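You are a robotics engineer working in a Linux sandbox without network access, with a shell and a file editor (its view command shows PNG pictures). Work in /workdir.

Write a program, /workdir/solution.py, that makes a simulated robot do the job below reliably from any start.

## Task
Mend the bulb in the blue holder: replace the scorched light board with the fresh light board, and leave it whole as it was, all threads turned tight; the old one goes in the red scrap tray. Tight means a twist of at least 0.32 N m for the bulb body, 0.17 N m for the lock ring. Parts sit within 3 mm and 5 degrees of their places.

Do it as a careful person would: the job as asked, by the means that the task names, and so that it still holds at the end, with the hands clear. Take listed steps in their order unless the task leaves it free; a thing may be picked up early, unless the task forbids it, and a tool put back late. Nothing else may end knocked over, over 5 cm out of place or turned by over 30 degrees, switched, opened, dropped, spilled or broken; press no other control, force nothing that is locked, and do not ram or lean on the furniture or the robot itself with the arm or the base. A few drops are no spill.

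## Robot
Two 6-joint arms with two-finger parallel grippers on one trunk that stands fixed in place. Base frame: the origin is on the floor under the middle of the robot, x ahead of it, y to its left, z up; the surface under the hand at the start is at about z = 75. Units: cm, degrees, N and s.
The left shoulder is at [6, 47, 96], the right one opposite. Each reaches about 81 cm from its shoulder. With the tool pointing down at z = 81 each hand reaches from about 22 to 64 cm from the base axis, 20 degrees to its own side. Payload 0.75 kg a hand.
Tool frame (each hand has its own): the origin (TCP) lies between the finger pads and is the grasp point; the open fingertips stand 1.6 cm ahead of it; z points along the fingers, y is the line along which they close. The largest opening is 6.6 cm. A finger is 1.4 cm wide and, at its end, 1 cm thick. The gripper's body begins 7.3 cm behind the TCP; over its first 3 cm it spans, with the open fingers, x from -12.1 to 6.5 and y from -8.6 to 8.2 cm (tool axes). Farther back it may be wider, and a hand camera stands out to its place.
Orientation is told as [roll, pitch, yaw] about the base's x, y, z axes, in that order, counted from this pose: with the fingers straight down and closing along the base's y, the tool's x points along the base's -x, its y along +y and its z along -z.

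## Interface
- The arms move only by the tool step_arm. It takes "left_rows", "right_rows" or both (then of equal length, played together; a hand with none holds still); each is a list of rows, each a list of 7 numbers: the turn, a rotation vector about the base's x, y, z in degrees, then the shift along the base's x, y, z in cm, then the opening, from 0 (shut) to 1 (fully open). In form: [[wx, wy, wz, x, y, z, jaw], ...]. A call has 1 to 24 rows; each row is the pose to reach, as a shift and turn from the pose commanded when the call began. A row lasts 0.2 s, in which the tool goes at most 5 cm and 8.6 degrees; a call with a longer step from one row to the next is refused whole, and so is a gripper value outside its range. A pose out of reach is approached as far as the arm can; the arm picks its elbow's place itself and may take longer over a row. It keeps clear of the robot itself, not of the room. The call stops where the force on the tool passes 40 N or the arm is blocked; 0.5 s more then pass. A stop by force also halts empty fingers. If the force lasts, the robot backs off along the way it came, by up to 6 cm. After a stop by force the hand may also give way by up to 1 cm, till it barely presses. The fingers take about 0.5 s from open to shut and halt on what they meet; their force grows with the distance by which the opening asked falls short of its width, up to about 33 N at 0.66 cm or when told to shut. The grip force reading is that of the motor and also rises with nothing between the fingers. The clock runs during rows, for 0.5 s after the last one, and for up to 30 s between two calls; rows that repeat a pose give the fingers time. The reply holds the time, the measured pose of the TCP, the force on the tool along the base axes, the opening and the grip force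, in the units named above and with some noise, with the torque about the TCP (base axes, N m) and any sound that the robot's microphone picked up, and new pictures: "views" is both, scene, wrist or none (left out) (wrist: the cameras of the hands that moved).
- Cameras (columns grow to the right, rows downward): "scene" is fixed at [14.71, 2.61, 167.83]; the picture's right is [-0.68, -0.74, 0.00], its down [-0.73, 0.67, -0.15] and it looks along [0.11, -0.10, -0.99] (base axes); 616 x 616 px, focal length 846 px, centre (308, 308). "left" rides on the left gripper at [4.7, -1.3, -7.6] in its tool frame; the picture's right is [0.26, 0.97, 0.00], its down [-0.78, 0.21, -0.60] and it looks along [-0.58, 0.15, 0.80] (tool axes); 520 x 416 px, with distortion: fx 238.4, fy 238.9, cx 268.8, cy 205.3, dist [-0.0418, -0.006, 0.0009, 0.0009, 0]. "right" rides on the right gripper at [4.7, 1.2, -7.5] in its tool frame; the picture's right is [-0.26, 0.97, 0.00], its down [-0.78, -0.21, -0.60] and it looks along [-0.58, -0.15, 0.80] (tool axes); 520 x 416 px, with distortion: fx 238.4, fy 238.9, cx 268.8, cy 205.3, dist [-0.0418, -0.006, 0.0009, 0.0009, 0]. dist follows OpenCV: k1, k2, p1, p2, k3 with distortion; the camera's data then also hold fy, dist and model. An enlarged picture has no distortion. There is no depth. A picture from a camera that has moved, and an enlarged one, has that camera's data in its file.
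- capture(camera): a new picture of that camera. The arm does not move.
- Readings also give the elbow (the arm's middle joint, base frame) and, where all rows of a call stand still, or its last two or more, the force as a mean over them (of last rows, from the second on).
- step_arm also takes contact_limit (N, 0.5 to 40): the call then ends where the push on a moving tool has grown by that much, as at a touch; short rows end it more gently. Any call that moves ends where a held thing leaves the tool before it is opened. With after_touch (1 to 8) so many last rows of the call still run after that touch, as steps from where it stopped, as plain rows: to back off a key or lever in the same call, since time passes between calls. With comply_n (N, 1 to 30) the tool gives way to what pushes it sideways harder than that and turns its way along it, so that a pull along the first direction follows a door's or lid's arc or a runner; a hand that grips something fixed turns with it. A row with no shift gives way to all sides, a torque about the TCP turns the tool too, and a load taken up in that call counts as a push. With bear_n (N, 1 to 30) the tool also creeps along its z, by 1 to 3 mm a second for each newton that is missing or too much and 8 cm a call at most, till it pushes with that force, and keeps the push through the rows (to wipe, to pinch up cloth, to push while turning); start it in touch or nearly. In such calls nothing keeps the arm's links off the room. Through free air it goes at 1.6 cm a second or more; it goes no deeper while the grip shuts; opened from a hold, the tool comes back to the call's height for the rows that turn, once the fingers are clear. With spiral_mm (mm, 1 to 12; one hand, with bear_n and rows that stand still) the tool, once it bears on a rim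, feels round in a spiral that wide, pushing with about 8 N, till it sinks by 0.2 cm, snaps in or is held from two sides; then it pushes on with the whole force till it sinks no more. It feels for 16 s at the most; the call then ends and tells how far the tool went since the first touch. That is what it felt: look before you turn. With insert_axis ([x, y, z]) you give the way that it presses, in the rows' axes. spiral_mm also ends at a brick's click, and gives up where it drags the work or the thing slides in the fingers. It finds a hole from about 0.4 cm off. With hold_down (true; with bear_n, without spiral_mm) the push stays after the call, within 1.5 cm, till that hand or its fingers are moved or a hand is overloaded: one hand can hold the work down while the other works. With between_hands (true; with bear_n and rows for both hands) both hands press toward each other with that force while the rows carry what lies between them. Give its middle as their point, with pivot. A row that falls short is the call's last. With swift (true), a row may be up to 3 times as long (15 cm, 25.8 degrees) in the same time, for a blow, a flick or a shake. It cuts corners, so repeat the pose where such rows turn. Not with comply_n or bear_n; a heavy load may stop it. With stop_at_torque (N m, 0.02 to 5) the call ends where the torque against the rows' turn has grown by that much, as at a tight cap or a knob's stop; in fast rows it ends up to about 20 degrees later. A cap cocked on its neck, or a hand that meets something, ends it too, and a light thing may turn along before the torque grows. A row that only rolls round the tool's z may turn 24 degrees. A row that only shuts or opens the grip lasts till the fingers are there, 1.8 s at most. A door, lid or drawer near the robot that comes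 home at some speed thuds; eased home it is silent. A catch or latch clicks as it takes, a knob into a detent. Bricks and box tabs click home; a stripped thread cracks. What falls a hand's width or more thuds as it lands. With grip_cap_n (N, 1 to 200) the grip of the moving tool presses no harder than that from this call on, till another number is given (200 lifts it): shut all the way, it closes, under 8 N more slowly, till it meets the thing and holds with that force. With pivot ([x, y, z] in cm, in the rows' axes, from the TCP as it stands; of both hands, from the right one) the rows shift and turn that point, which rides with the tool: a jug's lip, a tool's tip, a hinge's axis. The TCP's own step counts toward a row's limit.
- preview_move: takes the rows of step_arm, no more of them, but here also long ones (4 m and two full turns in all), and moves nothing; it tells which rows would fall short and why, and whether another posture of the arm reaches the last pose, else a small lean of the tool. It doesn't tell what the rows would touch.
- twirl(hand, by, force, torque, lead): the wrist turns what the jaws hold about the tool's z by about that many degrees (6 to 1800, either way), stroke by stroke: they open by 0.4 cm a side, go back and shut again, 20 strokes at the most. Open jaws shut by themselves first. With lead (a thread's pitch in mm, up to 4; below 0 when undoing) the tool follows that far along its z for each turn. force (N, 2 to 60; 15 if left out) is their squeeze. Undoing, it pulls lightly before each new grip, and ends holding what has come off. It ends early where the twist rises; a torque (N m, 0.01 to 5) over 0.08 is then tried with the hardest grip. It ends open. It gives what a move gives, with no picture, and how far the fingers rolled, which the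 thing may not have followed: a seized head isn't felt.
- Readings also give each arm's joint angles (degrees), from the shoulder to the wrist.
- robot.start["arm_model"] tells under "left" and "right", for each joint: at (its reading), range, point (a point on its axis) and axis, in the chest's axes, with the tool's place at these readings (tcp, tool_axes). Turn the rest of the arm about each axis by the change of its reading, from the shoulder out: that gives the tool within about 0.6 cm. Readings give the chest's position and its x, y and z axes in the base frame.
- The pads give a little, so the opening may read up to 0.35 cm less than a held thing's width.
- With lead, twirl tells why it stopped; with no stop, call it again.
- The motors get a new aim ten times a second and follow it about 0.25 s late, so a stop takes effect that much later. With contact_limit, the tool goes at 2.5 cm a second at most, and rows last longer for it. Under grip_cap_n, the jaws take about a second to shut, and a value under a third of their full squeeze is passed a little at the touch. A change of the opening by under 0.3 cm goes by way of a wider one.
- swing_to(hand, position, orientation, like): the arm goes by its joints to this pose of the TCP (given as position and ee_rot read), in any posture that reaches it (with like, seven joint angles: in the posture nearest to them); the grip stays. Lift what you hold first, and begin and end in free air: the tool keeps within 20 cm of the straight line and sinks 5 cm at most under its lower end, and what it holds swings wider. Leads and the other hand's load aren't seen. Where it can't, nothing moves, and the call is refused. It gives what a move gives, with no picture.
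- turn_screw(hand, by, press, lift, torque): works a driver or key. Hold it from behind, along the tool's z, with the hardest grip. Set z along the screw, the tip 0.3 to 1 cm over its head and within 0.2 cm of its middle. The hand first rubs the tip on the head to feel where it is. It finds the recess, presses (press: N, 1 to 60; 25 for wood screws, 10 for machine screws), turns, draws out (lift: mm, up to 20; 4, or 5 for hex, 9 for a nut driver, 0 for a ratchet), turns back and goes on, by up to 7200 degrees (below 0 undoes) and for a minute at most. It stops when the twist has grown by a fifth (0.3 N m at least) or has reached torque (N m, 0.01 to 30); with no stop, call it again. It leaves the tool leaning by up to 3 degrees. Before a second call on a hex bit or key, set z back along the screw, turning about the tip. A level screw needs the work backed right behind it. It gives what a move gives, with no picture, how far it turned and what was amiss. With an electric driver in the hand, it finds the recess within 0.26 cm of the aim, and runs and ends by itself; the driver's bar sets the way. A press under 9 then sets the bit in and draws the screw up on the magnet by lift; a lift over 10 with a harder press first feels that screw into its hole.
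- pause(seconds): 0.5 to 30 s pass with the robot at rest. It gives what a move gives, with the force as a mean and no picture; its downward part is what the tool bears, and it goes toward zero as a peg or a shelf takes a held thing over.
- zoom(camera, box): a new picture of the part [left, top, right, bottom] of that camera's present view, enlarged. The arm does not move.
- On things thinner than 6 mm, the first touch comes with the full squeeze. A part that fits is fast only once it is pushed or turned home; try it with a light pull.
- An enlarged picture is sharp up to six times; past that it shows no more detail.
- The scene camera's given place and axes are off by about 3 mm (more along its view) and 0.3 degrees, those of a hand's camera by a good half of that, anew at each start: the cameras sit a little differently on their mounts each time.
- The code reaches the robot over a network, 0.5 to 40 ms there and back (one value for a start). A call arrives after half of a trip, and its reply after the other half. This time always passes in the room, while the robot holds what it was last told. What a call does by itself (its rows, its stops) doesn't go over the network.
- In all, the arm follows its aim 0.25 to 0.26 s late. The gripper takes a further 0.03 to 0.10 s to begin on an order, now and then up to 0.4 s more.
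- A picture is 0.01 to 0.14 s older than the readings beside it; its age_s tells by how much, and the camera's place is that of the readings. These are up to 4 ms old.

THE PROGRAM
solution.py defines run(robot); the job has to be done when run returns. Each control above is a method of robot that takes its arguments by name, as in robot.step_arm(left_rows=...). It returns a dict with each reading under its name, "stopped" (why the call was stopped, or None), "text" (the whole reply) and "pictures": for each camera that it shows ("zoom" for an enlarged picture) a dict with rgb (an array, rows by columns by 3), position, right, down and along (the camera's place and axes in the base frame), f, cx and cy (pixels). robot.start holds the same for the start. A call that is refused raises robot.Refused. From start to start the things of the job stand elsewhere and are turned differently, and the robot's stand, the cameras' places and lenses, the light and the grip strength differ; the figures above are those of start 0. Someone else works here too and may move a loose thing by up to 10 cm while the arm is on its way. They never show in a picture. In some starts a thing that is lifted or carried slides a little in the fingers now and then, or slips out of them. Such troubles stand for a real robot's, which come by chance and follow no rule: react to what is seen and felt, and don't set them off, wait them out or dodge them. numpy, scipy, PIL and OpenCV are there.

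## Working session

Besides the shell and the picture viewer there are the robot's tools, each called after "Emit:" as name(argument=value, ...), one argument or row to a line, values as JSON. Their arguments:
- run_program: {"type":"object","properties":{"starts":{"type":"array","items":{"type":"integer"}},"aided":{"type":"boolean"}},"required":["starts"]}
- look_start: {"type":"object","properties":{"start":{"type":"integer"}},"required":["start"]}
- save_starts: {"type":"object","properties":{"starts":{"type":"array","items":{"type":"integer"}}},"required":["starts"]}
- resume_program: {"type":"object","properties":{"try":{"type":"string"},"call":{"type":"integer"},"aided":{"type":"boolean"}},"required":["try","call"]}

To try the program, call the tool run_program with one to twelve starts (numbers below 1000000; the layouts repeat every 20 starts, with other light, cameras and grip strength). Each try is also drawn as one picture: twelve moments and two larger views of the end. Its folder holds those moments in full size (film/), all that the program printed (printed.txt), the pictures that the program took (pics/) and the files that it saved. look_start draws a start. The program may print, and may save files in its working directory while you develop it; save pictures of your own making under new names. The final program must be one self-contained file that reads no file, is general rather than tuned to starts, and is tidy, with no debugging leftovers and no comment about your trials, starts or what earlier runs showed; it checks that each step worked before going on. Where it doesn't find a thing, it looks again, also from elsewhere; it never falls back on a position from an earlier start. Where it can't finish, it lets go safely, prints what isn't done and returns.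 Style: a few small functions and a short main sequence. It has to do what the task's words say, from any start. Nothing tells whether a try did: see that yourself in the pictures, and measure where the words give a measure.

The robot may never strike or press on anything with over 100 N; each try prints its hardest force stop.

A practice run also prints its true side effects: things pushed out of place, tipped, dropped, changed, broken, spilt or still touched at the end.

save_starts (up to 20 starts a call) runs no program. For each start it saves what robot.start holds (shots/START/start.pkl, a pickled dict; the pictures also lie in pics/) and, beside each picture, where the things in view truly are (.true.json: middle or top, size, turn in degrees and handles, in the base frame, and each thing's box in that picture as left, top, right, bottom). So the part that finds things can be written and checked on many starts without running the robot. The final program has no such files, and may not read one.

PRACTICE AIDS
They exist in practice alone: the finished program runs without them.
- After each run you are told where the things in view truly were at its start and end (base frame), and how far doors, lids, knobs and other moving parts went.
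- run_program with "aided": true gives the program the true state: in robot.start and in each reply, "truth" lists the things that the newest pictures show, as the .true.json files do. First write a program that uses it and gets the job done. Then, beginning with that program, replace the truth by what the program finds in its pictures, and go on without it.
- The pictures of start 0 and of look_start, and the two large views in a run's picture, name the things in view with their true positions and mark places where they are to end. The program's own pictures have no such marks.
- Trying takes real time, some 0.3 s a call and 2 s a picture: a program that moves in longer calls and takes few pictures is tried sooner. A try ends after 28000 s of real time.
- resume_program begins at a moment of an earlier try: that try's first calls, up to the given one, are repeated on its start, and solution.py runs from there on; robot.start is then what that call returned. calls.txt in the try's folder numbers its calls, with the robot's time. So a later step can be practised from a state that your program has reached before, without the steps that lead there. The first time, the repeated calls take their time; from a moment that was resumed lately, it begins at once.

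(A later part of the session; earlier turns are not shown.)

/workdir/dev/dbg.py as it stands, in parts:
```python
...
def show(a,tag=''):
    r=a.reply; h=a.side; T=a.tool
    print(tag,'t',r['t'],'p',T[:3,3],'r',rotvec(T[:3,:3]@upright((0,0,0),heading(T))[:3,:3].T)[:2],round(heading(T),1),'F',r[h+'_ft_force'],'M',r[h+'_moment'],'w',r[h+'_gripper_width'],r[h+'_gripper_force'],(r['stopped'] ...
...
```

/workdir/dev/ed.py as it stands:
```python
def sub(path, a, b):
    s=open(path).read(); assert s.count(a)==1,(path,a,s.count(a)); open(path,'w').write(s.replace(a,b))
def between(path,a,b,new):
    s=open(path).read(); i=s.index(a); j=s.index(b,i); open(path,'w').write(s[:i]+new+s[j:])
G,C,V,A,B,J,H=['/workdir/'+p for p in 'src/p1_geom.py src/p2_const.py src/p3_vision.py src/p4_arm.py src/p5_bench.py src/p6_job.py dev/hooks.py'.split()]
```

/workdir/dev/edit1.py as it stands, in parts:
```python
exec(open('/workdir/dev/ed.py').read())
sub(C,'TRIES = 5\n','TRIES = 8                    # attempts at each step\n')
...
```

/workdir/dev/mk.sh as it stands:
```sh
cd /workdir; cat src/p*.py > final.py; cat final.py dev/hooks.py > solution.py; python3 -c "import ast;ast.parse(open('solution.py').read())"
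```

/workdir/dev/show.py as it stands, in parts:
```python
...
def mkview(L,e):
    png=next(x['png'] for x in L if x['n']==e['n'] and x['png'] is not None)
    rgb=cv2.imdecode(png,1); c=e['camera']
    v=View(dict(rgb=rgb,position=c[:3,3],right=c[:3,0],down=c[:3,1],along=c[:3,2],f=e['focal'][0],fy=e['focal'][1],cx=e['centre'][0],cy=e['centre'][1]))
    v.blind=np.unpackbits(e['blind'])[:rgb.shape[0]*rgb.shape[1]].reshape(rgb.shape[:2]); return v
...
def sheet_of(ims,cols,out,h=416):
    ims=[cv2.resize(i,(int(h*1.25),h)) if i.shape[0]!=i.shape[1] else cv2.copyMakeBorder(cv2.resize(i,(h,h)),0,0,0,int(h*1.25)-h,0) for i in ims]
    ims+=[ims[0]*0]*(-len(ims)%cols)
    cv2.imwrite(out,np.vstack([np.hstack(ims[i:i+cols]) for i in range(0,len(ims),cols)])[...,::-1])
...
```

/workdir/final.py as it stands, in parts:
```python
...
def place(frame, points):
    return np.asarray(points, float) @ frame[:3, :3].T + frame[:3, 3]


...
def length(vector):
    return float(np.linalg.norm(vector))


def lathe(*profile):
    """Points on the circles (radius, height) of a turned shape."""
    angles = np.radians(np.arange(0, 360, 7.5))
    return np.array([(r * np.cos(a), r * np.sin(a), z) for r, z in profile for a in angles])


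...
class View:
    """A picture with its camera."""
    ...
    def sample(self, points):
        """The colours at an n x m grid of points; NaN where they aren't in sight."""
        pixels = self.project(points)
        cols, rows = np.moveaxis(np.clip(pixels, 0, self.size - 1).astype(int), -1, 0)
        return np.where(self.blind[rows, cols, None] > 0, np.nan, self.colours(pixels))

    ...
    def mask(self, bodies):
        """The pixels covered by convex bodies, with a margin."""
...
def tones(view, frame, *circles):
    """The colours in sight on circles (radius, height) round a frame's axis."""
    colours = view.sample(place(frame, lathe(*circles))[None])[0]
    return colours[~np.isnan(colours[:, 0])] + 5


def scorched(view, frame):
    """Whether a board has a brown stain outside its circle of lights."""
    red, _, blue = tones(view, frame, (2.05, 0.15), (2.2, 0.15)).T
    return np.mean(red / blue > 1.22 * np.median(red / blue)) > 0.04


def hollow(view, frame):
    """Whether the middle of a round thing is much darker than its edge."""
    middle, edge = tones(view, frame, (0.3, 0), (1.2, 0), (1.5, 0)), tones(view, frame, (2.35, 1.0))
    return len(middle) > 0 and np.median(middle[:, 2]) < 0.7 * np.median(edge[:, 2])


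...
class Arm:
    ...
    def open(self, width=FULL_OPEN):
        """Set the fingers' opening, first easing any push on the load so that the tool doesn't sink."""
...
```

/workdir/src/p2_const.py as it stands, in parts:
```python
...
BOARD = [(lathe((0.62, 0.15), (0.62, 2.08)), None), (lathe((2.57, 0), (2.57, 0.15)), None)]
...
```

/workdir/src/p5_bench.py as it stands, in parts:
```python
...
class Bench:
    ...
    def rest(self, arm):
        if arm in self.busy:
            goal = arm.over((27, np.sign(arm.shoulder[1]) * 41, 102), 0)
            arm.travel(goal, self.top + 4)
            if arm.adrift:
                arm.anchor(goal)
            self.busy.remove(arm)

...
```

View /workdir/pics/show.png

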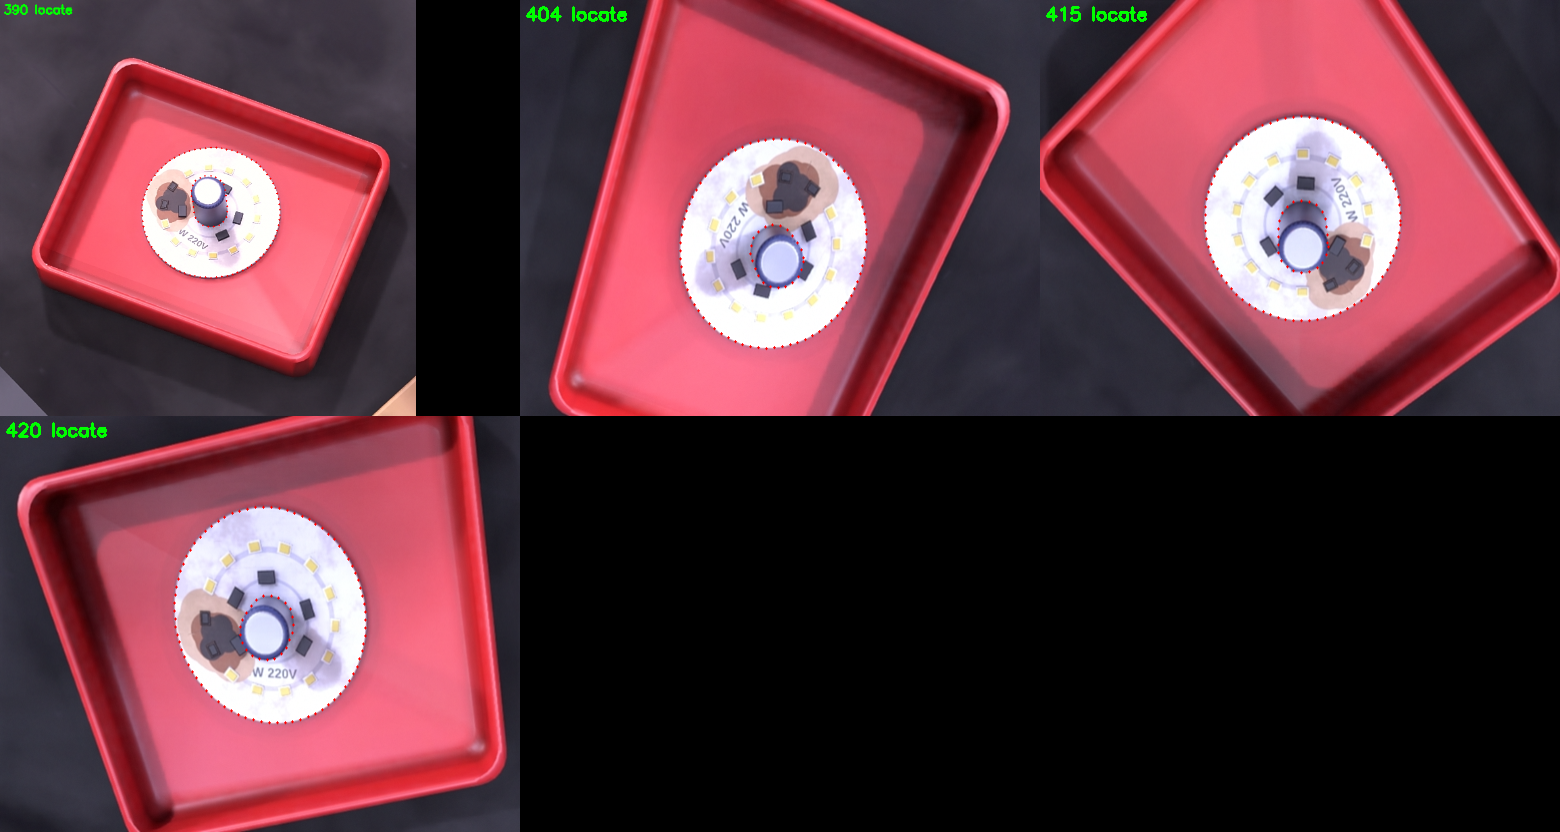

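```bash
cd /workdir && cat > dev/collect_boards.py <<'E'
import sys,glob,pickle
sys.argv=['x']
exec(open('/workdir/dev/show.py').read().split("if __name__")[0])
out=[]
for f in sorted(glob.glob('/workdir/runs/0[23]*/log.pkl')):
    try: L=pickle.load(open(f,'rb'))
    except Exception as e: continue
    for e in L:
        if e.get('who')=='locate' and e['model'] in('fresh board','dome','lock ring') and e['shares'][-1]>.5 and min(e['shares'])>.35:
            lab=None
            for k,t in e['truth'].items():
                if k in('fresh light board','scorched light board','milky dome','lock ring') and length(np.array(t['centre'][:2])-e['fit'][:2,3])<1.5: lab=k
            if lab:
                png=next(x['png'] for x in L if x['n']==e['n'] and x['png'] is not None)
                out.append(dict(e,png=png,lab=lab,run=f.split('/')[-2],shapes=None))
pickle.dump(out,open('/workdir/dev/boards.pkl','wb'))
import collections; print(collections.Counter((o['model'],o['lab']) for o in out))
E
python3 dev/collect_boards.py; ls shots | tr '\n' ' '
```

```text
Counter({('fresh board', 'fresh light board'): 144, ('lock ring', 'lock ring'): 116, ('fresh board', 'scorched light board'): 112, ('dome', 'milky dome'): 86})
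0 1 10 11 12 13 14 15 16 17 18 19 2 3 4 5 6 7 8 9 
```

```bash
cd /workdir && cat > dev/scorch.py <<'E'
import sys,pickle
sys.argv=['x']
exec(open('/workdir/dev/show.py').read().split("if __name__")[0])
O=pickle.load(open('/workdir/dev/boards.pkl','rb'))
res={}
for e in O:
    v=mkview([e],e); f=e['fit']
    if e['model']=='fresh board':
        red,green,blue=tones(v,f,(2.05,.15),(2.2,.15)).T
        q=red/blue/np.median(red/blue)
        m={'ratio96':np.percentile(q,96),'ratio93':np.percentile(q,93)}
        v.blind=v.blind|v.mask([place(f,BOARD[0][0])])
        for r in (1.4,1.5,1.6,1.7,1.8):
            c=tones(v,f,(r,.15),(r+.1,.15)); g=c[:,2]
            m['dark%.1f'%r]=np.percentile(g,6)/np.percentile(g,70)
        for k in m: res.setdefault(k,{}).setdefault(e['lab'],[]).append((m[k],e['run'],e['n']))
    else:
        middle, edge = tones(v, f, (0.3, 0), (1.2, 0), (1.5, 0)), tones(v, f, (2.35, 1.0))
        res.setdefault('hollow',{}).setdefault(e['lab'],[]).append((np.median(middle[:,2])/np.median(edge[:,2]),e['run'],e['n']))
for k in res:
    for lab,x in res[k].items():
        x.sort(); print(k,lab[:8],np.round(np.percentile([a[0] for a in x],[0,2,10,50,90,98,100]),2),x[0][1:],x[-1][1:])
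E
python3 dev/scorch.py
```

```text
ratio96 fresh li [1.   1.   1.   1.   1.07 1.14 1.18] ('034_start22', 12) ('035_start101', 211)
ratio96 scorched [1.08 1.17 1.22 1.3  1.38 1.42 1.48] ('033_start10', 207) ('034_start15', 213)
ratio93 fresh li [1.   1.   1.   1.   1.07 1.13 1.18] ('034_start22', 12) ('035_start101', 211)
ratio93 scorched [1.03 1.16 1.2  1.28 1.35 1.4  1.43] ('033_start10', 207) ('034_start15', 213)
dark1.4 fresh li [0.51 0.61 0.69 0.86 0.97 1.   1.  ] ('033_start4', 216) ('032_start7', 13)
dark1.4 scorched [0.21 0.23 0.28 0.38 0.6  0.67 0.69] ('034_start26', 261) ('032_start6', 252)
dark1.5 fresh li [0.57 0.63 0.68 0.85 0.97 0.98 0.99] ('033_start4', 214) ('035_start105', 12)
dark1.5 scorched [0.21 0.24 0.28 0.38 0.51 0.64 0.69] ('034_start26', 261) ('030_start6', 280)
dark1.6 fresh li [0.36 0.47 0.51 0.61 0.8  0.87 0.95] ('033_start4', 216) ('033_start9', 18)
dark1.6 scorched [0.21 0.25 0.29 0.38 0.47 0.53 0.58] ('034_start26', 261) ('030_start6', 280)
dark1.7 fresh li [0.35 0.4  0.47 0.54 0.78 0.86 0.93] ('034_start15', 222) ('033_start9', 18)
dark1.7 scorched [0.21 0.26 0.29 0.38 0.46 0.5  0.53] ('034_start26', 261) ('033_start11', 215)
dark1.8 fresh li [0.39 0.45 0.49 0.6  0.8  0.88 0.94] ('033_start4', 216) ('033_start9', 18)
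dark1.8 scorched [0.2  0.25 0.29 0.38 0.46 0.52 0.58] ('034_start26', 261) ('033_start11', 215)
hollow lock rin [0.12 0.18 0.2  0.28 0.34 0.4  0.84] ('033_start11', 255) ('028_start2', 451)
hollow milky do [0.81 0.83 0.97 1.08 1.21 1.26 1.31] ('034_start12', 355) ('024_start0', 659)
```

```bash
cd /workdir && cat > dev/scorch.py <<'E'
import sys,pickle,warnings
warnings.simplefilter('ignore')
sys.argv=['x']
exec(open('/workdir/dev/show.py').read().split("if __name__")[0])
O=pickle.load(open('/workdir/dev/boards.pkl','rb'))
res={};pol={}
for e in O:
    v=mkview([e],e); f=e['fit']
    if e['model']=='fresh board':
        m={}
        v.blind=v.blind|v.mask([place(f,BOARD[0][0])])
        for r0,r1 in((1.3,2.2),(1.5,2.0),(1.4,2.1),(1.2,2.4)):
            rs=np.linspace(r0,r1,8)
            c=v.sample(place(f,lathe(*[(r,.15) for r in rs])).reshape(len(rs),-1,3))+5
            l=np.log(c/np.nanmedian(c,axis=(0,1)))
            for name,w in (('blue',(0,0,-1)),('red',(-1,0,0)),('warm',(1,0,-1)),('mix',(1,0,-2)),('mix3',(2,0,-3))):
                s=np.nan_to_num(l@np.array(w,float)).mean(0)
                for k in (3,5):
                    m[f'{name} {r0}-{r1} k{k}']=ndimage.uniform_filter1d(s,k,mode='wrap').max()
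        for k in m: res.setdefault(k,{}).setdefault(e['lab'],[]).append((m[k],e['run'],e['n']))
        pol[e['run'],e['n']]=v.rgb
for k in res:
    a,b=sorted(res[k]['fresh light board']),sorted(res[k]['scorched light board'])
    print(k,np.round(np.percentile([x[0] for x in a],[50,90,98,100]),2),np.round(np.percentile([x[0] for x in b],[0,2,10,50]),2),a[-1][1:],b[0][1:])
k='mix 1.3-2.2 k5'
a,b=sorted(res[k]['fresh light board']),sorted(res[k]['scorched light board'])
sheet_of([pol[x[1:]] for x in a[-4:]+b[:4]],4,'/workdir/pics/show.png',300)
E
python3 dev/scorch.py
```

```text
blue 1.3-2.2 k3 [0.16 0.3  0.49 0.58] [0.38 0.39 0.46 0.84] ('033_start4', 214) ('030_start6', 249)
blue 1.3-2.2 k5 [0.15 0.3  0.49 0.58] [0.32 0.35 0.44 0.82] ('033_start4', 214) ('026_start6', 203)
red 1.3-2.2 k3 [0.19 0.36 0.52 0.62] [0.27 0.31 0.42 0.76] ('033_start4', 214) ('025_start6', 192)
red 1.3-2.2 k5 [0.17 0.33 0.52 0.61] [0.24 0.28 0.36 0.71] ('033_start4', 214) ('035_start106', 237)
warm 1.3-2.2 k3 [0.05 0.1  0.13 0.14] [0.14 0.15 0.19 0.27] ('035_start101', 211) ('035_start110', 204)
warm 1.3-2.2 k5 [0.05 0.09 0.12 0.14] [0.11 0.12 0.16 0.21] ('035_start101', 211) ('035_start110', 204)
mix 1.3-2.2 k3 [0.15 0.3  0.43 0.55] [0.44 0.53 0.61 0.95] ('033_start4', 214) ('026_start6', 203)
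mix 1.3-2.2 k5 [0.15 0.28 0.44 0.56] [0.43 0.49 0.57 0.93] ('033_start4', 214) ('026_start6', 203)
mix3 1.3-2.2 k3 [0.18 0.29 0.4  0.51] [0.61 0.67 0.77 1.11] ('033_start4', 214) ('026_start6', 203)
mix3 1.3-2.2 k5 [0.18 0.29 0.39 0.55] [0.53 0.63 0.7  1.08] ('033_start4', 214) ('033_start10', 207)
blue 1.5-2.0 k3 [0.21 0.37 0.5  0.6 ] [0.41 0.5  0.6  0.96] ('033_start5', 227) ('026_start6', 203)
blue 1.5-2.0 k5 [0.2  0.35 0.49 0.61] [0.42 0.46 0.58 0.92] ('033_start5', 227) ('026_start6', 203)
red 1.5-2.0 k3 [0.23 0.4  0.54 0.62] [0.36 0.38 0.61 0.9 ] ('033_start5', 227) ('028_start6', 212)
red 1.5-2.0 k5 [0.19 0.37 0.53 0.61] [0.32 0.36 0.54 0.84] ('033_start5', 227) ('026_start6', 203)
warm 1.5-2.0 k3 [0.07 0.11 0.14 0.17] [0.09 0.13 0.21 0.32] ('030_start3', 192) ('035_start110', 204)
warm 1.5-2.0 k5 [0.08 0.12 0.14 0.17] [0.05 0.07 0.15 0.22] ('030_start3', 192) ('035_start103', 260)
mix 1.5-2.0 k3 [0.21 0.38 0.5  0.59] [0.51 0.59 0.72 1.07] ('033_start5', 227) ('034_start17', 211)
mix 1.5-2.0 k5 [0.21 0.35 0.46 0.61] [0.5  0.52 0.66 1.03] ('033_start5', 227) ('035_start103', 260)
mix3 1.5-2.0 k3 [0.25 0.38 0.49 0.58] [0.5  0.63 0.88 1.27] ('033_start5', 227) ('034_start17', 211)
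mix3 1.5-2.0 k5 [0.25 0.37 0.46 0.61] [0.45 0.52 0.8  1.17] ('033_start5', 227) ('035_start103', 260)
blue 1.4-2.1 k3 [0.18 0.33 0.48 0.56] [0.39 0.45 0.55 0.91] ('033_start5', 227) ('026_start6', 203)
blue 1.4-2.1 k5 [0.17 0.31 0.49 0.57] [0.36 0.42 0.52 0.88] ('033_start5', 227) ('026_start6', 203)
red 1.4-2.1 k3 [0.21 0.37 0.53 0.6 ] [0.34 0.35 0.47 0.83] ('033_start5', 227) ('035_start106', 237)
red 1.4-2.1 k5 [0.18 0.34 0.53 0.59] [0.27 0.31 0.43 0.77] ('033_start4', 214) ('028_start6', 212)
warm 1.4-2.1 k3 [0.06 0.11 0.14 0.15] [0.12 0.14 0.21 0.29] ('030_start3', 192) ('035_start110', 204)
warm 1.4-2.1 k5 [0.06 0.11 0.14 0.15] [0.08 0.09 0.17 0.22] ('030_start3', 192) ('035_start103', 260)
mix 1.4-2.1 k3 [0.17 0.33 0.44 0.53] [0.55 0.59 0.7  1.02] ('033_start5', 227) ('026_start6', 203)
mix 1.4-2.1 k5 [0.16 0.32 0.44 0.55] [0.5  0.55 0.62 1.  ] ('033_start5', 227) ('026_start6', 203)
mix3 1.4-2.1 k3 [0.2  0.34 0.43 0.51] [0.61 0.67 0.87 1.19] ('033_start5', 227) ('035_start103', 260)
mix3 1.4-2.1 k5 [0.2  0.32 0.42 0.52] [0.56 0.58 0.8  1.17] ('033_start5', 227) ('033_start11', 215)
blue 1.2-2.4 k3 [0.18 0.31 0.49 0.59] [0.31 0.33 0.39 0.75] ('033_start4', 214) ('035_start106', 269)
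blue 1.2-2.4 k5 [0.15 0.28 0.48 0.6 ] [0.28 0.29 0.38 0.74] ('033_start4', 214) ('026_start6', 203)
red 1.2-2.4 k3 [0.2  0.38 0.56 0.65] [0.24 0.28 0.35 0.67] ('033_start4', 214) ('035_start106', 269)
red 1.2-2.4 k5 [0.18 0.33 0.53 0.65] [0.22 0.22 0.31 0.62] ('033_start4', 214) ('035_start106', 237)
warm 1.2-2.4 k3 [0.04 0.08 0.12 0.15] [0.11 0.14 0.16 0.21] ('035_start101', 211) ('033_start10', 207)
warm 1.2-2.4 k5 [0.04 0.08 0.11 0.14] [0.09 0.11 0.13 0.17] ('035_start101', 211) ('035_start110', 204)
mix 1.2-2.4 k3 [0.16 0.27 0.46 0.53] [0.43 0.45 0.51 0.87] ('033_start4', 214) ('026_start6', 203)
mix 1.2-2.4 k5 [0.14 0.27 0.42 0.54] [0.39 0.41 0.48 0.84] ('033_start4', 214) ('033_start10', 207)
mix3 1.2-2.4 k3 [0.17 0.27 0.43 0.47] [0.53 0.59 0.66 1.  ] ('033_start4', 214) ('033_start10', 207)
mix3 1.2-2.4 k5 [0.15 0.25 0.38 0.49] [0.44 0.53 0.61 0.96] ('033_start4', 214) ('033_start10', 207)
```

View /workdir/pics/show.png

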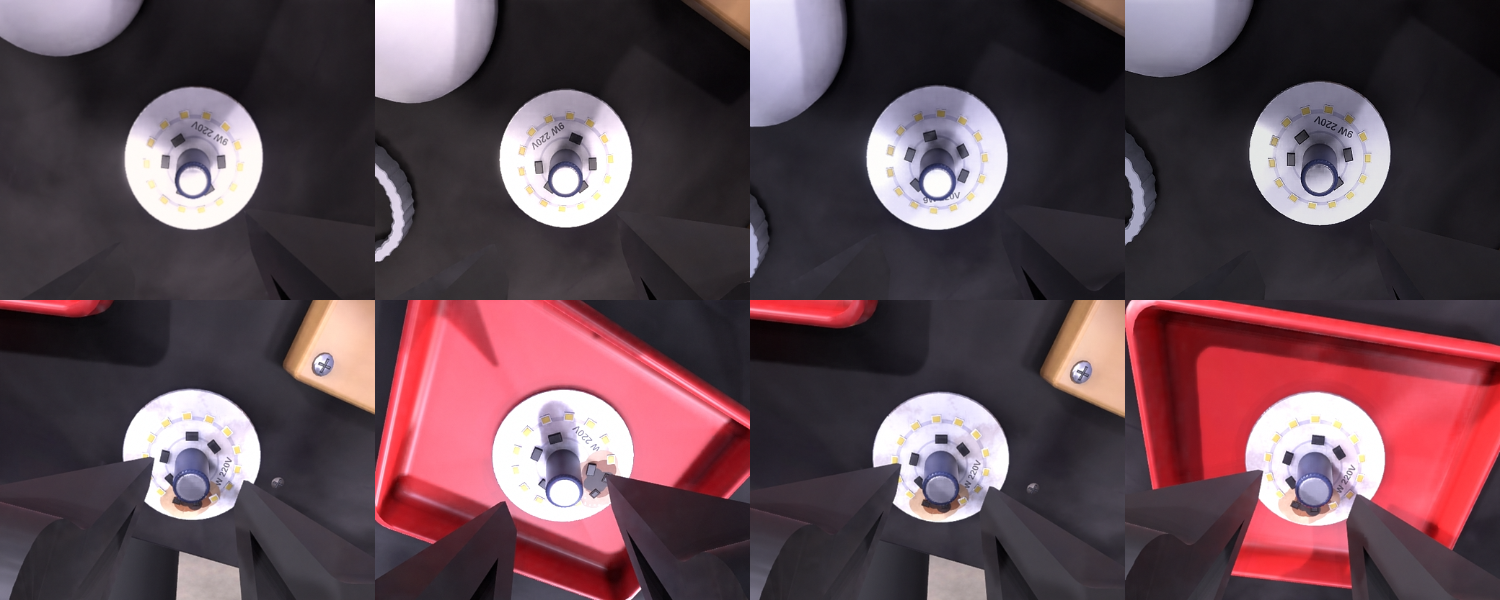

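```bash
cd /workdir && cat > dev/scorch.py <<'E'
import sys,pickle,warnings
warnings.simplefilter('ignore')
sys.argv=['x']
exec(open('/workdir/dev/show.py').read().split("if __name__")[0])
O=pickle.load(open('/workdir/dev/boards.pkl','rb'))
res={}
for e in O:
    v=mkview([e],e); f=e['fit']; far=length(v.camera[:3,3]-f[:3,3])>22
    if e['model']=='fresh board':
        m={}
        for mask in (0,1):
            if mask: v.blind=v.blind|v.mask([place(f,BOARD[0][0])])
            rs=np.linspace(1.3,2.2,7)
            c=v.sample(place(f,lathe(*[(r,.15) for r in rs])).reshape(len(rs),-1,3))+5
            l=np.log(c/np.nanmedian(c,axis=(0,1)))
            for w in (1,2,3,4,6):
                s=np.nan_to_num(l@np.array((w,0,-w-1),float)).mean(0)
                m[f'mask{mask} w{w} far{int(far)}']=ndimage.uniform_filter1d(s,3,mode='wrap').max()
        for k in m: res.setdefault(k,{}).setdefault(e['lab'],[]).append((m[k],e['run'],e['n']))
for k in sorted(res):
    a,b=sorted(res[k]['fresh light board']),sorted(res[k]['scorched light board'])
    print(k,len(a),len(b),np.round(np.percentile([x[0] for x in a],[50,90,98,100]),2),np.round(np.percentile([x[0] for x in b],[0,2,10,50]),2),a[-1][1:],b[0][1:])
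E
python3 dev/scorch.py
```

```text
mask0 w1 far0 98 65 [0.21 0.37 0.47 0.53] [0.52 0.63 0.69 0.94] ('034_start13', 258) ('033_start10', 207)
mask0 w1 far1 46 47 [0.07 0.15 0.25 0.26] [0.75 0.75 0.83 0.97] ('035_start108', 12) ('034_start13', 432)
mask0 w2 far0 98 65 [0.21 0.32 0.43 0.5 ] [0.6  0.73 0.83 1.08] ('034_start13', 258) ('033_start10', 207)
mask0 w2 far1 46 47 [0.09 0.17 0.27 0.3 ] [0.85 0.88 0.95 1.12] ('035_start108', 12) ('034_start13', 432)
mask0 w3 far0 98 65 [0.23 0.35 0.4  0.47] [0.73 0.84 0.96 1.28] ('034_start13', 258) ('033_start10', 207)
mask0 w3 far1 46 47 [0.11 0.21 0.3  0.34] [1.   1.03 1.13 1.33] ('035_start108', 12) ('034_start13', 432)
mask0 w4 far0 98 65 [0.27 0.42 0.5  0.52] [0.87 0.96 1.14 1.52] ('035_start102', 231) ('033_start10', 207)
mask0 w4 far1 46 47 [0.14 0.27 0.32 0.38] [1.17 1.23 1.33 1.57] ('035_start108', 12) ('034_start13', 432)
mask0 w6 far0 98 65 [0.38 0.64 0.77 0.82] [1.14 1.21 1.51 1.99] ('035_start101', 211) ('033_start10', 207)
mask0 w6 far1 46 47 [0.18 0.37 0.43 0.46] [1.52 1.63 1.76 2.12] ('035_start108', 12) ('034_start13', 432)
mask1 w1 far0 98 65 [0.18 0.31 0.47 0.49] [0.47 0.53 0.57 0.88] ('033_start4', 214) ('026_start6', 203)
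mask1 w1 far1 46 47 [0.07 0.15 0.25 0.26] [0.73 0.75 0.83 0.97] ('035_start108', 12) ('035_start105', 404)
mask1 w2 far0 98 65 [0.19 0.3  0.41 0.45] [0.6  0.64 0.73 1.06] ('034_start15', 220) ('033_start10', 207)
mask1 w2 far1 46 47 [0.09 0.17 0.27 0.3 ] [0.85 0.88 0.94 1.12] ('035_start108', 12) ('034_start13', 432)
mask1 w3 far0 98 65 [0.22 0.34 0.39 0.43] [0.73 0.76 0.89 1.25] ('034_start15', 220) ('033_start10', 207)
mask1 w3 far1 46 47 [0.11 0.21 0.3  0.34] [1.   1.03 1.13 1.33] ('035_start108', 12) ('034_start13', 432)
mask1 w4 far0 98 65 [0.26 0.41 0.51 0.52] [0.85 0.86 1.03 1.49] ('033_start9', 232) ('035_start103', 260)
mask1 w4 far1 46 47 [0.14 0.27 0.32 0.38] [1.17 1.23 1.33 1.57] ('035_start108', 12) ('034_start13', 432)
mask1 w6 far0 98 65 [0.35 0.6  0.75 0.76] [1.12 1.14 1.37 1.95] ('033_start9', 232) ('034_start17', 211)
mask1 w6 far1 46 47 [0.18 0.37 0.43 0.46] [1.51 1.63 1.75 2.12] ('035_start108', 12) ('034_start13', 432)
```

```bash
cd /workdir && python3 - <<'E'
exec(open('/workdir/dev/ed.py').read())
s=open(V).read()
a=s.index('def scorched(view, frame):'); b=s.index('def hollow(view, frame):')
s=s[:a]+'''def scorched(view, frame):
    """Whether some sector of a board is both darker and browner than the rest."""
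    circles = np.array([lathe((radius, 0.15)) for radius in np.linspace(1.3, 2.2, 7)])
    shade = np.log(view.sample(place(frame, circles)) + 5)
    stain = np.nan_to_num((shade - np.nanmedian(shade, axis=(0, 1))) @ (3, 0, -4))
    return ndimage.uniform_filter1d(stain.mean(0), 3, mode="wrap").max() > 0.65


'''+s[b:]
open(V,'w').write(s)
E
sh dev/mk.sh; cat > /tmp/t.py <<'E'
import sys,pickle
sys.argv=['x']
exec(open('/workdir/dev/show.py').read().split("if __name__")[0])
O=pickle.load(open('/workdir/dev/boards.pkl','rb'))
import collections
print(collections.Counter((e['lab'],bool(scorched(mkview([e],e),e['fit']))) for e in O if e['model']=='fresh board'))
E
python3 /tmp/t.py; ls dev; ls shots/0
```

```text
Counter({('fresh light board', False): 144, ('scorched light board', True): 112})
a1.py
a2.py
a3.py
a4.py
a5.py
a6.py
a7.py
align.py
arm0.py
b1.py
b2.py
b3.py
b4.py
b5.py
boardhand.py
boards.pkl
collect_boards.py
common.py
dbg.py
dv.py
e1.py
e10.py
e11.py
e12.py
e13.py
e2.py
e3.py
e4.py
e5.py
e6.py
e7.py
e8.py
e9.py
ed.py
edit1.py
f1.py
f2.py
f3.py
f4.py
f5.py
f6.py
f7.py
hooks.py
kin.py
kinconst.py
last.sh
lib0.py
log.sh
m.png
m2.png
mk.sh
mont.py
ov.py
ov0.png
ov1.png
ov2.png
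ov3.png
plot.py
reach.py
ringall.py
ringfalse.py
ringhand.py
ringon.py
sag.py
scorch.py
show.py
start0const.py
stats.py
vis0.py
x1.py
x2.py
pics
start.pkl
```

Emit:
save_starts(
  starts=[200,201,202,203,204,205,206,207,208,209,210,211,212,213,214,215,216,217,218,219],
)

```text
shots/200: start.pkl, pics/000_scene.true.json, pics/000_right.true.json, pics/000_left.true.json
shots/201: start.pkl, pics/000_scene.true.json, pics/000_right.true.json, pics/000_left.true.json
shots/202: start.pkl, pics/000_scene.true.json, pics/000_right.true.json, pics/000_left.true.json
shots/203: start.pkl, pics/000_scene.true.json, pics/000_right.true.json, pics/000_left.true.json
shots/204: start.pkl, pics/000_scene.true.json, pics/000_right.true.json, pics/000_left.true.json
shots/205: start.pkl, pics/000_scene.true.json, pics/000_right.true.json, pics/000_left.true.json
shots/206: start.pkl, pics/000_scene.true.json, pics/000_right.true.json, pics/000_left.true.json
shots/207: start.pkl, pics/000_scene.true.json, pics/000_right.true.json, pics/000_left.true.json
shots/208: start.pkl, pics/000_scene.true.json, pics/000_right.true.json, pics/000_left.true.json
shots/209: start.pkl, pics/000_scene.true.json, pics/000_right.true.json, pics/000_left.true.json
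shots/210: start.pkl, pics/000_scene.true.json, pics/000_right.true.json, pics/000_left.true.json
shots/211: start.pkl, pics/000_scene.true.json, pics/000_right.true.json, pics/000_left.true.json
shots/212: start.pkl, pics/000_scene.true.json, pics/000_right.true.json, pics/000_left.true.json
shots/213: start.pkl, pics/000_scene.true.json, pics/000_right.true.json, pics/000_left.true.json
shots/214: start.pkl, pics/000_scene.true.json, pics/000_right.true.json, pics/000_left.true.json
shots/215: start.pkl, pics/000_scene.true.json, pics/000_right.true.json, pics/000_left.true.json
shots/216: start.pkl, pics/000_scene.true.json, pics/000_right.true.json, pics/000_left.true.json
shots/217: start.pkl, pics/000_scene.true.json, pics/000_right.true.json, pics/000_left.true.json
shots/218: start.pkl, pics/000_scene.true.json, pics/000_right.true.json, pics/000_left.true.json
shots/219: start.pkl, pics/000_scene.true.json, pics/000_right.true.json, pics/000_left.true.json
```

Emit:
save_starts(
  starts=[220,221,222,223,224,225,226,227,228,229,230,231,232,233,234,235,236,237,238,239],
)

```text
shots/220: start.pkl, pics/000_scene.true.json, pics/000_right.true.json, pics/000_left.true.json
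shots/221: start.pkl, pics/000_scene.true.json, pics/000_right.true.json, pics/000_left.true.json
shots/222: start.pkl, pics/000_scene.true.json, pics/000_right.true.json, pics/000_left.true.json
shots/223: start.pkl, pics/000_scene.true.json, pics/000_right.true.json, pics/000_left.true.json
shots/224: start.pkl, pics/000_scene.true.json, pics/000_right.true.json, pics/000_left.true.json
shots/225: start.pkl, pics/000_scene.true.json, pics/000_right.true.json, pics/000_left.true.json
shots/226: start.pkl, pics/000_scene.true.json, pics/000_right.true.json, pics/000_left.true.json
shots/227: start.pkl, pics/000_scene.true.json, pics/000_right.true.json, pics/000_left.true.json
shots/228: start.pkl, pics/000_scene.true.json, pics/000_right.true.json, pics/000_left.true.json
shots/229: start.pkl, pics/000_scene.true.json, pics/000_right.true.json, pics/000_left.true.json
shots/230: start.pkl, pics/000_scene.true.json, pics/000_right.true.json, pics/000_left.true.json
shots/231: start.pkl, pics/000_scene.true.json, pics/000_right.true.json, pics/000_left.true.json
shots/232: start.pkl, pics/000_scene.true.json, pics/000_right.true.json, pics/000_left.true.json
shots/233: start.pkl, pics/000_scene.true.json, pics/000_right.true.json, pics/000_left.true.json
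shots/234: start.pkl, pics/000_scene.true.json, pics/000_right.true.json, pics/000_left.true.json
shots/235: start.pkl, pics/000_scene.true.json, pics/000_right.true.json, pics/000_left.true.json
shots/236: start.pkl, pics/000_scene.true.json, pics/000_right.true.json, pics/000_left.true.json
shots/237: start.pkl, pics/000_scene.true.json, pics/000_right.true.json, pics/000_left.true.json
shots/238: start.pkl, pics/000_scene.true.json, pics/000_right.true.json, pics/000_left.true.json
shots/239: start.pkl, pics/000_scene.true.json, pics/000_right.true.json, pics/000_left.true.json
```

Emit:
save_starts(
  starts=[240,241,242,243,244,245,246,247,248,249,250,251,252,253,254,255,256,257,258,259],
)

```text
shots/240: start.pkl, pics/000_scene.true.json, pics/000_right.true.json, pics/000_left.true.json
shots/241: start.pkl, pics/000_scene.true.json, pics/000_right.true.json, pics/000_left.true.json
shots/242: start.pkl, pics/000_scene.true.json, pics/000_right.true.json, pics/000_left.true.json
shots/243: start.pkl, pics/000_scene.true.json, pics/000_right.true.json, pics/000_left.true.json
shots/244: start.pkl, pics/000_scene.true.json, pics/000_right.true.json, pics/000_left.true.json
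shots/245: start.pkl, pics/000_scene.true.json, pics/000_right.true.json, pics/000_left.true.json
shots/246: start.pkl, pics/000_scene.true.json, pics/000_right.true.json, pics/000_left.true.json
shots/247: start.pkl, pics/000_scene.true.json, pics/000_right.true.json, pics/000_left.true.json
shots/248: start.pkl, pics/000_scene.true.json, pics/000_right.true.json, pics/000_left.true.json
shots/249: start.pkl, pics/000_scene.true.json, pics/000_right.true.json, pics/000_left.true.json
shots/250: start.pkl, pics/000_scene.true.json, pics/000_right.true.json, pics/000_left.true.json
shots/251: start.pkl, pics/000_scene.true.json, pics/000_right.true.json, pics/000_left.true.json
shots/252: start.pkl, pics/000_scene.true.json, pics/000_right.true.json, pics/000_left.true.json
shots/253: start.pkl, pics/000_scene.true.json, pics/000_right.true.json, pics/000_left.true.json
shots/254: start.pkl, pics/000_scene.true.json, pics/000_right.true.json, pics/000_left.true.json
shots/255: start.pkl, pics/000_scene.true.json, pics/000_right.true.json, pics/000_left.true.json
shots/256: start.pkl, pics/000_scene.true.json, pics/000_right.true.json, pics/000_left.true.json
shots/257: start.pkl, pics/000_scene.true.json, pics/000_right.true.json, pics/000_left.true.json
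shots/258: start.pkl, pics/000_scene.true.json, pics/000_right.true.json, pics/000_left.true.json
shots/259: start.pkl, pics/000_scene.true.json, pics/000_right.true.json, pics/000_left.true.json
```

Emit:
save_starts(
  starts=[260,261,262,263,264,265,266,267,268,269,270,271,272,273,274,275,276,277,278,279],
)

```text
shots/260: start.pkl, pics/000_scene.true.json, pics/000_right.true.json, pics/000_left.true.json
shots/261: start.pkl, pics/000_scene.true.json, pics/000_right.true.json, pics/000_left.true.json
shots/262: start.pkl, pics/000_scene.true.json, pics/000_right.true.json, pics/000_left.true.json
shots/263: start.pkl, pics/000_scene.true.json, pics/000_right.true.json, pics/000_left.true.json
shots/264: start.pkl, pics/000_scene.true.json, pics/000_right.true.json, pics/000_left.true.json
shots/265: start.pkl, pics/000_scene.true.json, pics/000_right.true.json, pics/000_left.true.json
shots/266: start.pkl, pics/000_scene.true.json, pics/000_right.true.json, pics/000_left.true.json
shots/267: start.pkl, pics/000_scene.true.json, pics/000_right.true.json, pics/000_left.true.json
shots/268: start.pkl, pics/000_scene.true.json, pics/000_right.true.json, pics/000_left.true.json
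shots/269: start.pkl, pics/000_scene.true.json, pics/000_right.true.json, pics/000_left.true.json
shots/270: start.pkl, pics/000_scene.true.json, pics/000_right.true.json, pics/000_left.true.json
shots/271: start.pkl, pics/000_scene.true.json, pics/000_right.true.json, pics/000_left.true.json
shots/272: start.pkl, pics/000_scene.true.json, pics/000_right.true.json, pics/000_left.true.json
shots/273: start.pkl, pics/000_scene.true.json, pics/000_right.true.json, pics/000_left.true.json
shots/274: start.pkl, pics/000_scene.true.json, pics/000_right.true.json, pics/000_left.true.json
shots/275: start.pkl, pics/000_scene.true.json, pics/000_right.true.json, pics/000_left.true.json
shots/276: start.pkl, pics/000_scene.true.json, pics/000_right.true.json, pics/000_left.true.json
shots/277: start.pkl, pics/000_scene.true.json, pics/000_right.true.json, pics/000_left.true.json
shots/278: start.pkl, pics/000_scene.true.json, pics/000_right.true.json, pics/000_left.true.json
shots/279: start.pkl, pics/000_scene.true.json, pics/000_right.true.json, pics/000_left.true.json
```

Emit:
save_starts(
  starts=[280,281,282,283,284,285,286,287,288,289,290,291,292,293,294,295,296,297,298,299],
)

```text
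shots/280: start.pkl, pics/000_scene.true.json, pics/000_right.true.json, pics/000_left.true.json
shots/281: start.pkl, pics/000_scene.true.json, pics/000_right.true.json, pics/000_left.true.json
shots/282: start.pkl, pics/000_scene.true.json, pics/000_right.true.json, pics/000_left.true.json
shots/283: start.pkl, pics/000_scene.true.json, pics/000_right.true.json, pics/000_left.true.json
shots/284: start.pkl, pics/000_scene.true.json, pics/000_right.true.json, pics/000_left.true.json
shots/285: start.pkl, pics/000_scene.true.json, pics/000_right.true.json, pics/000_left.true.json
shots/286: start.pkl, pics/000_scene.true.json, pics/000_right.true.json, pics/000_left.true.json
shots/287: start.pkl, pics/000_scene.true.json, pics/000_right.true.json, pics/000_left.true.json
shots/288: start.pkl, pics/000_scene.true.json, pics/000_right.true.json, pics/000_left.true.json
shots/289: start.pkl, pics/000_scene.true.json, pics/000_right.true.json, pics/000_left.true.json
shots/290: start.pkl, pics/000_scene.true.json, pics/000_right.true.json, pics/000_left.true.json
shots/291: start.pkl, pics/000_scene.true.json, pics/000_right.true.json, pics/000_left.true.json
shots/292: start.pkl, pics/000_scene.true.json, pics/000_right.true.json, pics/000_left.true.json
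shots/293: start.pkl, pics/000_scene.true.json, pics/000_right.true.json, pics/000_left.true.json
shots/294: start.pkl, pics/000_scene.true.json, pics/000_right.true.json, pics/000_left.true.json
shots/295: start.pkl, pics/000_scene.true.json, pics/000_right.true.json, pics/000_left.true.json
shots/296: start.pkl, pics/000_scene.true.json, pics/000_right.true.json, pics/000_left.true.json
shots/297: start.pkl, pics/000_scene.true.json, pics/000_right.true.json, pics/000_left.true.json
shots/298: start.pkl, pics/000_scene.true.json, pics/000_right.true.json, pics/000_left.true.json
shots/299: start.pkl, pics/000_scene.true.json, pics/000_right.true.json, pics/000_left.true.json
```

```bash
cd /workdir && head -c 900 shots/200/pics/000_scene.true.json; ls shots/200/pics
```

```text
{"time_s": 0.0, "things": [{"name": "bulb body", "centre": [36.0, -4.5, 80.8], "size": [5.8, 5.8, 7.3], "yaw": -90.0, "tilt": 0, "foot_top_z": [77.1, 84.4]}, {"name": "fresh light board", "centre": [33.1, -18.3, 76.1], "size": [5.2, 5.2, 2.2], "yaw": 46.0, "tilt": 0, "foot_top_z": [75.0, 77.2], "box": [160, 450, 209, 499]}, {"name": "milky dome", "centre": [36.0, -4.5, 86.6], "size": [5.9, 5.9, 4.2], "yaw": -90.0, "tilt": 0, "foot_top_z": [84.5, 88.6], "box": [284, 418, 345, 481]}, {"name": "red scrap tray", "top": [39.3, 11.3, 75.4], "size": [10.0, 8.0], "yaw": -108.0}, {"name": "red scrap tray", "centre": [39.3, 11.3, 76.1], "size": [11.0, 9.0, 2.2], "yaw": -108.0, "tilt": 0, "foot_top_z": [75.0, 77.2], "box": [408, 388, 518, 476]}, {"name": "iron strip switch", "centre": [53.6, -2.5, 78.1], "moves": "turns", "axis": [0.0, 1.0, 0.0], "pivot": [53.7, -2.5, 77.8], "now": -12.0, "shut_ope000_left.json
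000_left.png
000_left.true.json
000_right.json
000_right.png
000_right.true.json
000_scene.json
000_scene.png
000_scene.true.json
```

```bash
cd /workdir && cat > dev/looks.py <<'E'
import sys,pickle,json,warnings
warnings.simplefilter('ignore')
sys.argv=['x']
exec(open('/workdir/dev/show.py').read().split("if __name__")[0])
rows=[]
for s in list(range(20))+list(range(200,300)):
    st=pickle.load(open(f'shots/{s}/start.pkl','rb')); r={'s':s}
    for cam in('scene','left','right'):
        im=st['pictures'][cam]['rgb'].astype(np.float32)
        g=im.mean(2); r[cam+'_mean']=g.mean(); r[cam+'_cast']=np.log(im[...,0].mean()/im[...,2].mean()); r[cam+'_green']=np.log(im[...,1].mean()**2/im[...,0].mean()/im[...,2].mean())
        hp=g-cv2.GaussianBlur(g,(0,0),1.0); r[cam+'_noise']=np.median(np.abs(hp))
        gx=np.hypot(cv2.Sobel(g,-1,1,0),cv2.Sobel(g,-1,0,1)); g2=cv2.GaussianBlur(g,(0,0),2); gy=np.hypot(cv2.Sobel(g2,-1,1,0),cv2.Sobel(g2,-1,0,1))
        r[cam+'_sharp']=np.percentile(gx,99.5)/np.percentile(gy,99.5)
    v=View(st['pictures']['scene']); r['camx'],r['camy'],r['camz']=v.camera[:3,3]; r['f']=v.focal[0]; r['chestz']=st['chest position'][2]
    rows.append(r)
for k in rows[0]:
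    if k=='s': continue
    o=sorted(rows,key=lambda r:r[k]); old=[r[k] for r in rows[:20]]
    print('%-12s'%k,'old %.2f..%.2f'%(min(old),max(old)),' low',[(r['s'],round(float(r[k]),2)) for r in o[:3]],' high',[(r['s'],round(float(r[k]),2)) for r in o[-3:]])
E
python3 dev/looks.py
```

```text
scene_mean   old 97.70..133.66  low [(16, 97.7), (236, 98.47), (228, 99.6)]  high [(213, 135.29), (290, 139.81), (205, 154.32)]
scene_cast   old -0.26..0.02  low [(5, -0.26), (234, -0.16), (293, -0.15)]  high [(287, 0.05), (219, 0.05), (248, 0.2)]
scene_green  old -0.23..-0.14  low [(248, -0.25), (254, -0.23), (4, -0.23)]  high [(12, -0.14), (287, -0.14), (294, -0.13)]
scene_noise  old 0.55..0.76  low [(239, 0.52), (250, 0.52), (293, 0.53)]  high [(271, 0.78), (245, 0.81), (238, 0.83)]
scene_sharp  old 2.49..3.71  low [(206, 2.41), (213, 2.47), (272, 2.48)]  high [(269, 3.64), (243, 3.69), (0, 3.71)]
left_mean    old 80.48..110.38  low [(254, 71.11), (281, 71.35), (203, 73.87)]  high [(222, 110.64), (224, 111.08), (271, 128.05)]
left_cast    old -0.06..0.05  low [(283, -0.11), (237, -0.1), (234, -0.09)]  high [(232, 0.1), (258, 0.16), (264, 0.19)]
left_green   old -0.24..-0.14  low [(264, -0.24), (209, -0.24), (254, -0.24)]  high [(19, -0.16), (224, -0.16), (7, -0.14)]
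left_noise   old 0.64..0.78  low [(219, 0.59), (281, 0.6), (287, 0.61)]  high [(224, 0.8), (267, 0.81), (271, 0.86)]
left_sharp   old 1.97..2.65  low [(273, 1.65), (219, 1.68), (242, 1.7)]  high [(265, 2.63), (224, 2.64), (5, 2.65)]
right_mean   old 99.73..133.63  low [(260, 95.82), (231, 98.12), (275, 98.59)]  high [(9, 133.41), (15, 133.63), (277, 138.91)]
right_cast   old -0.11..0.03  low [(220, -0.17), (273, -0.14), (250, -0.12)]  high [(265, 0.08), (230, 0.09), (281, 0.1)]
right_green  old -0.24..-0.16  low [(230, -0.25), (232, -0.25), (272, -0.25)]  high [(262, -0.16), (15, -0.16), (207, -0.12)]
right_noise  old 0.61..0.77  low [(236, 0.59), (211, 0.59), (208, 0.6)]  high [(7, 0.77), (277, 0.78), (241, 0.8)]
right_sharp  old 1.79..2.76  low [(208, 1.7), (211, 1.71), (236, 1.74)]  high [(232, 2.78), (241, 2.84), (252, 2.95)]
camx         old -11.23..58.97  low [(270, -18.35), (12, -11.23), (280, -10.48)]  high [(267, 63.33), (222, 63.94), (226, 64.51)]
camy         old -27.40..23.99  low [(286, -39.18), (228, -37.35), (271, -30.53)]  high [(204, 23.68), (4, 23.99), (255, 25.94)]
camz         old 161.14..197.02  low [(1, 161.14), (241, 161.83), (231, 161.95)]  high [(283, 202.16), (209, 202.2), (218, 204.48)]
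f            old 669.90..846.20  low [(273, 633.9), (245, 668.1), (10, 669.9)]  high [(294, 846.2), (296, 846.2), (298, 846.2)]
chestz       old 95.98..96.02  low [(7, 95.98), (212, 95.98), (230, 95.98)]  high [(236, 96.02), (216, 96.03), (235, 96.03)]
```

```bash
cd /workdir && python3 - <<'E'
import cv2,numpy as np
S=[205,248,264,271,286,228,254,273,218,281,220,270]
rows=[]
for s in S:
    ims=[cv2.imread(f'shots/{s}/pics/000_{c}.png') for c in('scene','left','right')]
    a=cv2.resize(ims[0],(260,260),interpolation=cv2.INTER_AREA); b=np.vstack([cv2.resize(i,(162,130),interpolation=cv2.INTER_AREA) for i in ims[1:]])
    im=np.hstack([a,b]); cv2.putText(im,str(s),(5,20),0,.7,(0,255,0),2); rows.append(im)
cv2.imwrite('pics/show.png',np.vstack([np.hstack(rows[i:i+4]) for i in range(0,12,4)]))
E
```

```text
(no output)
```

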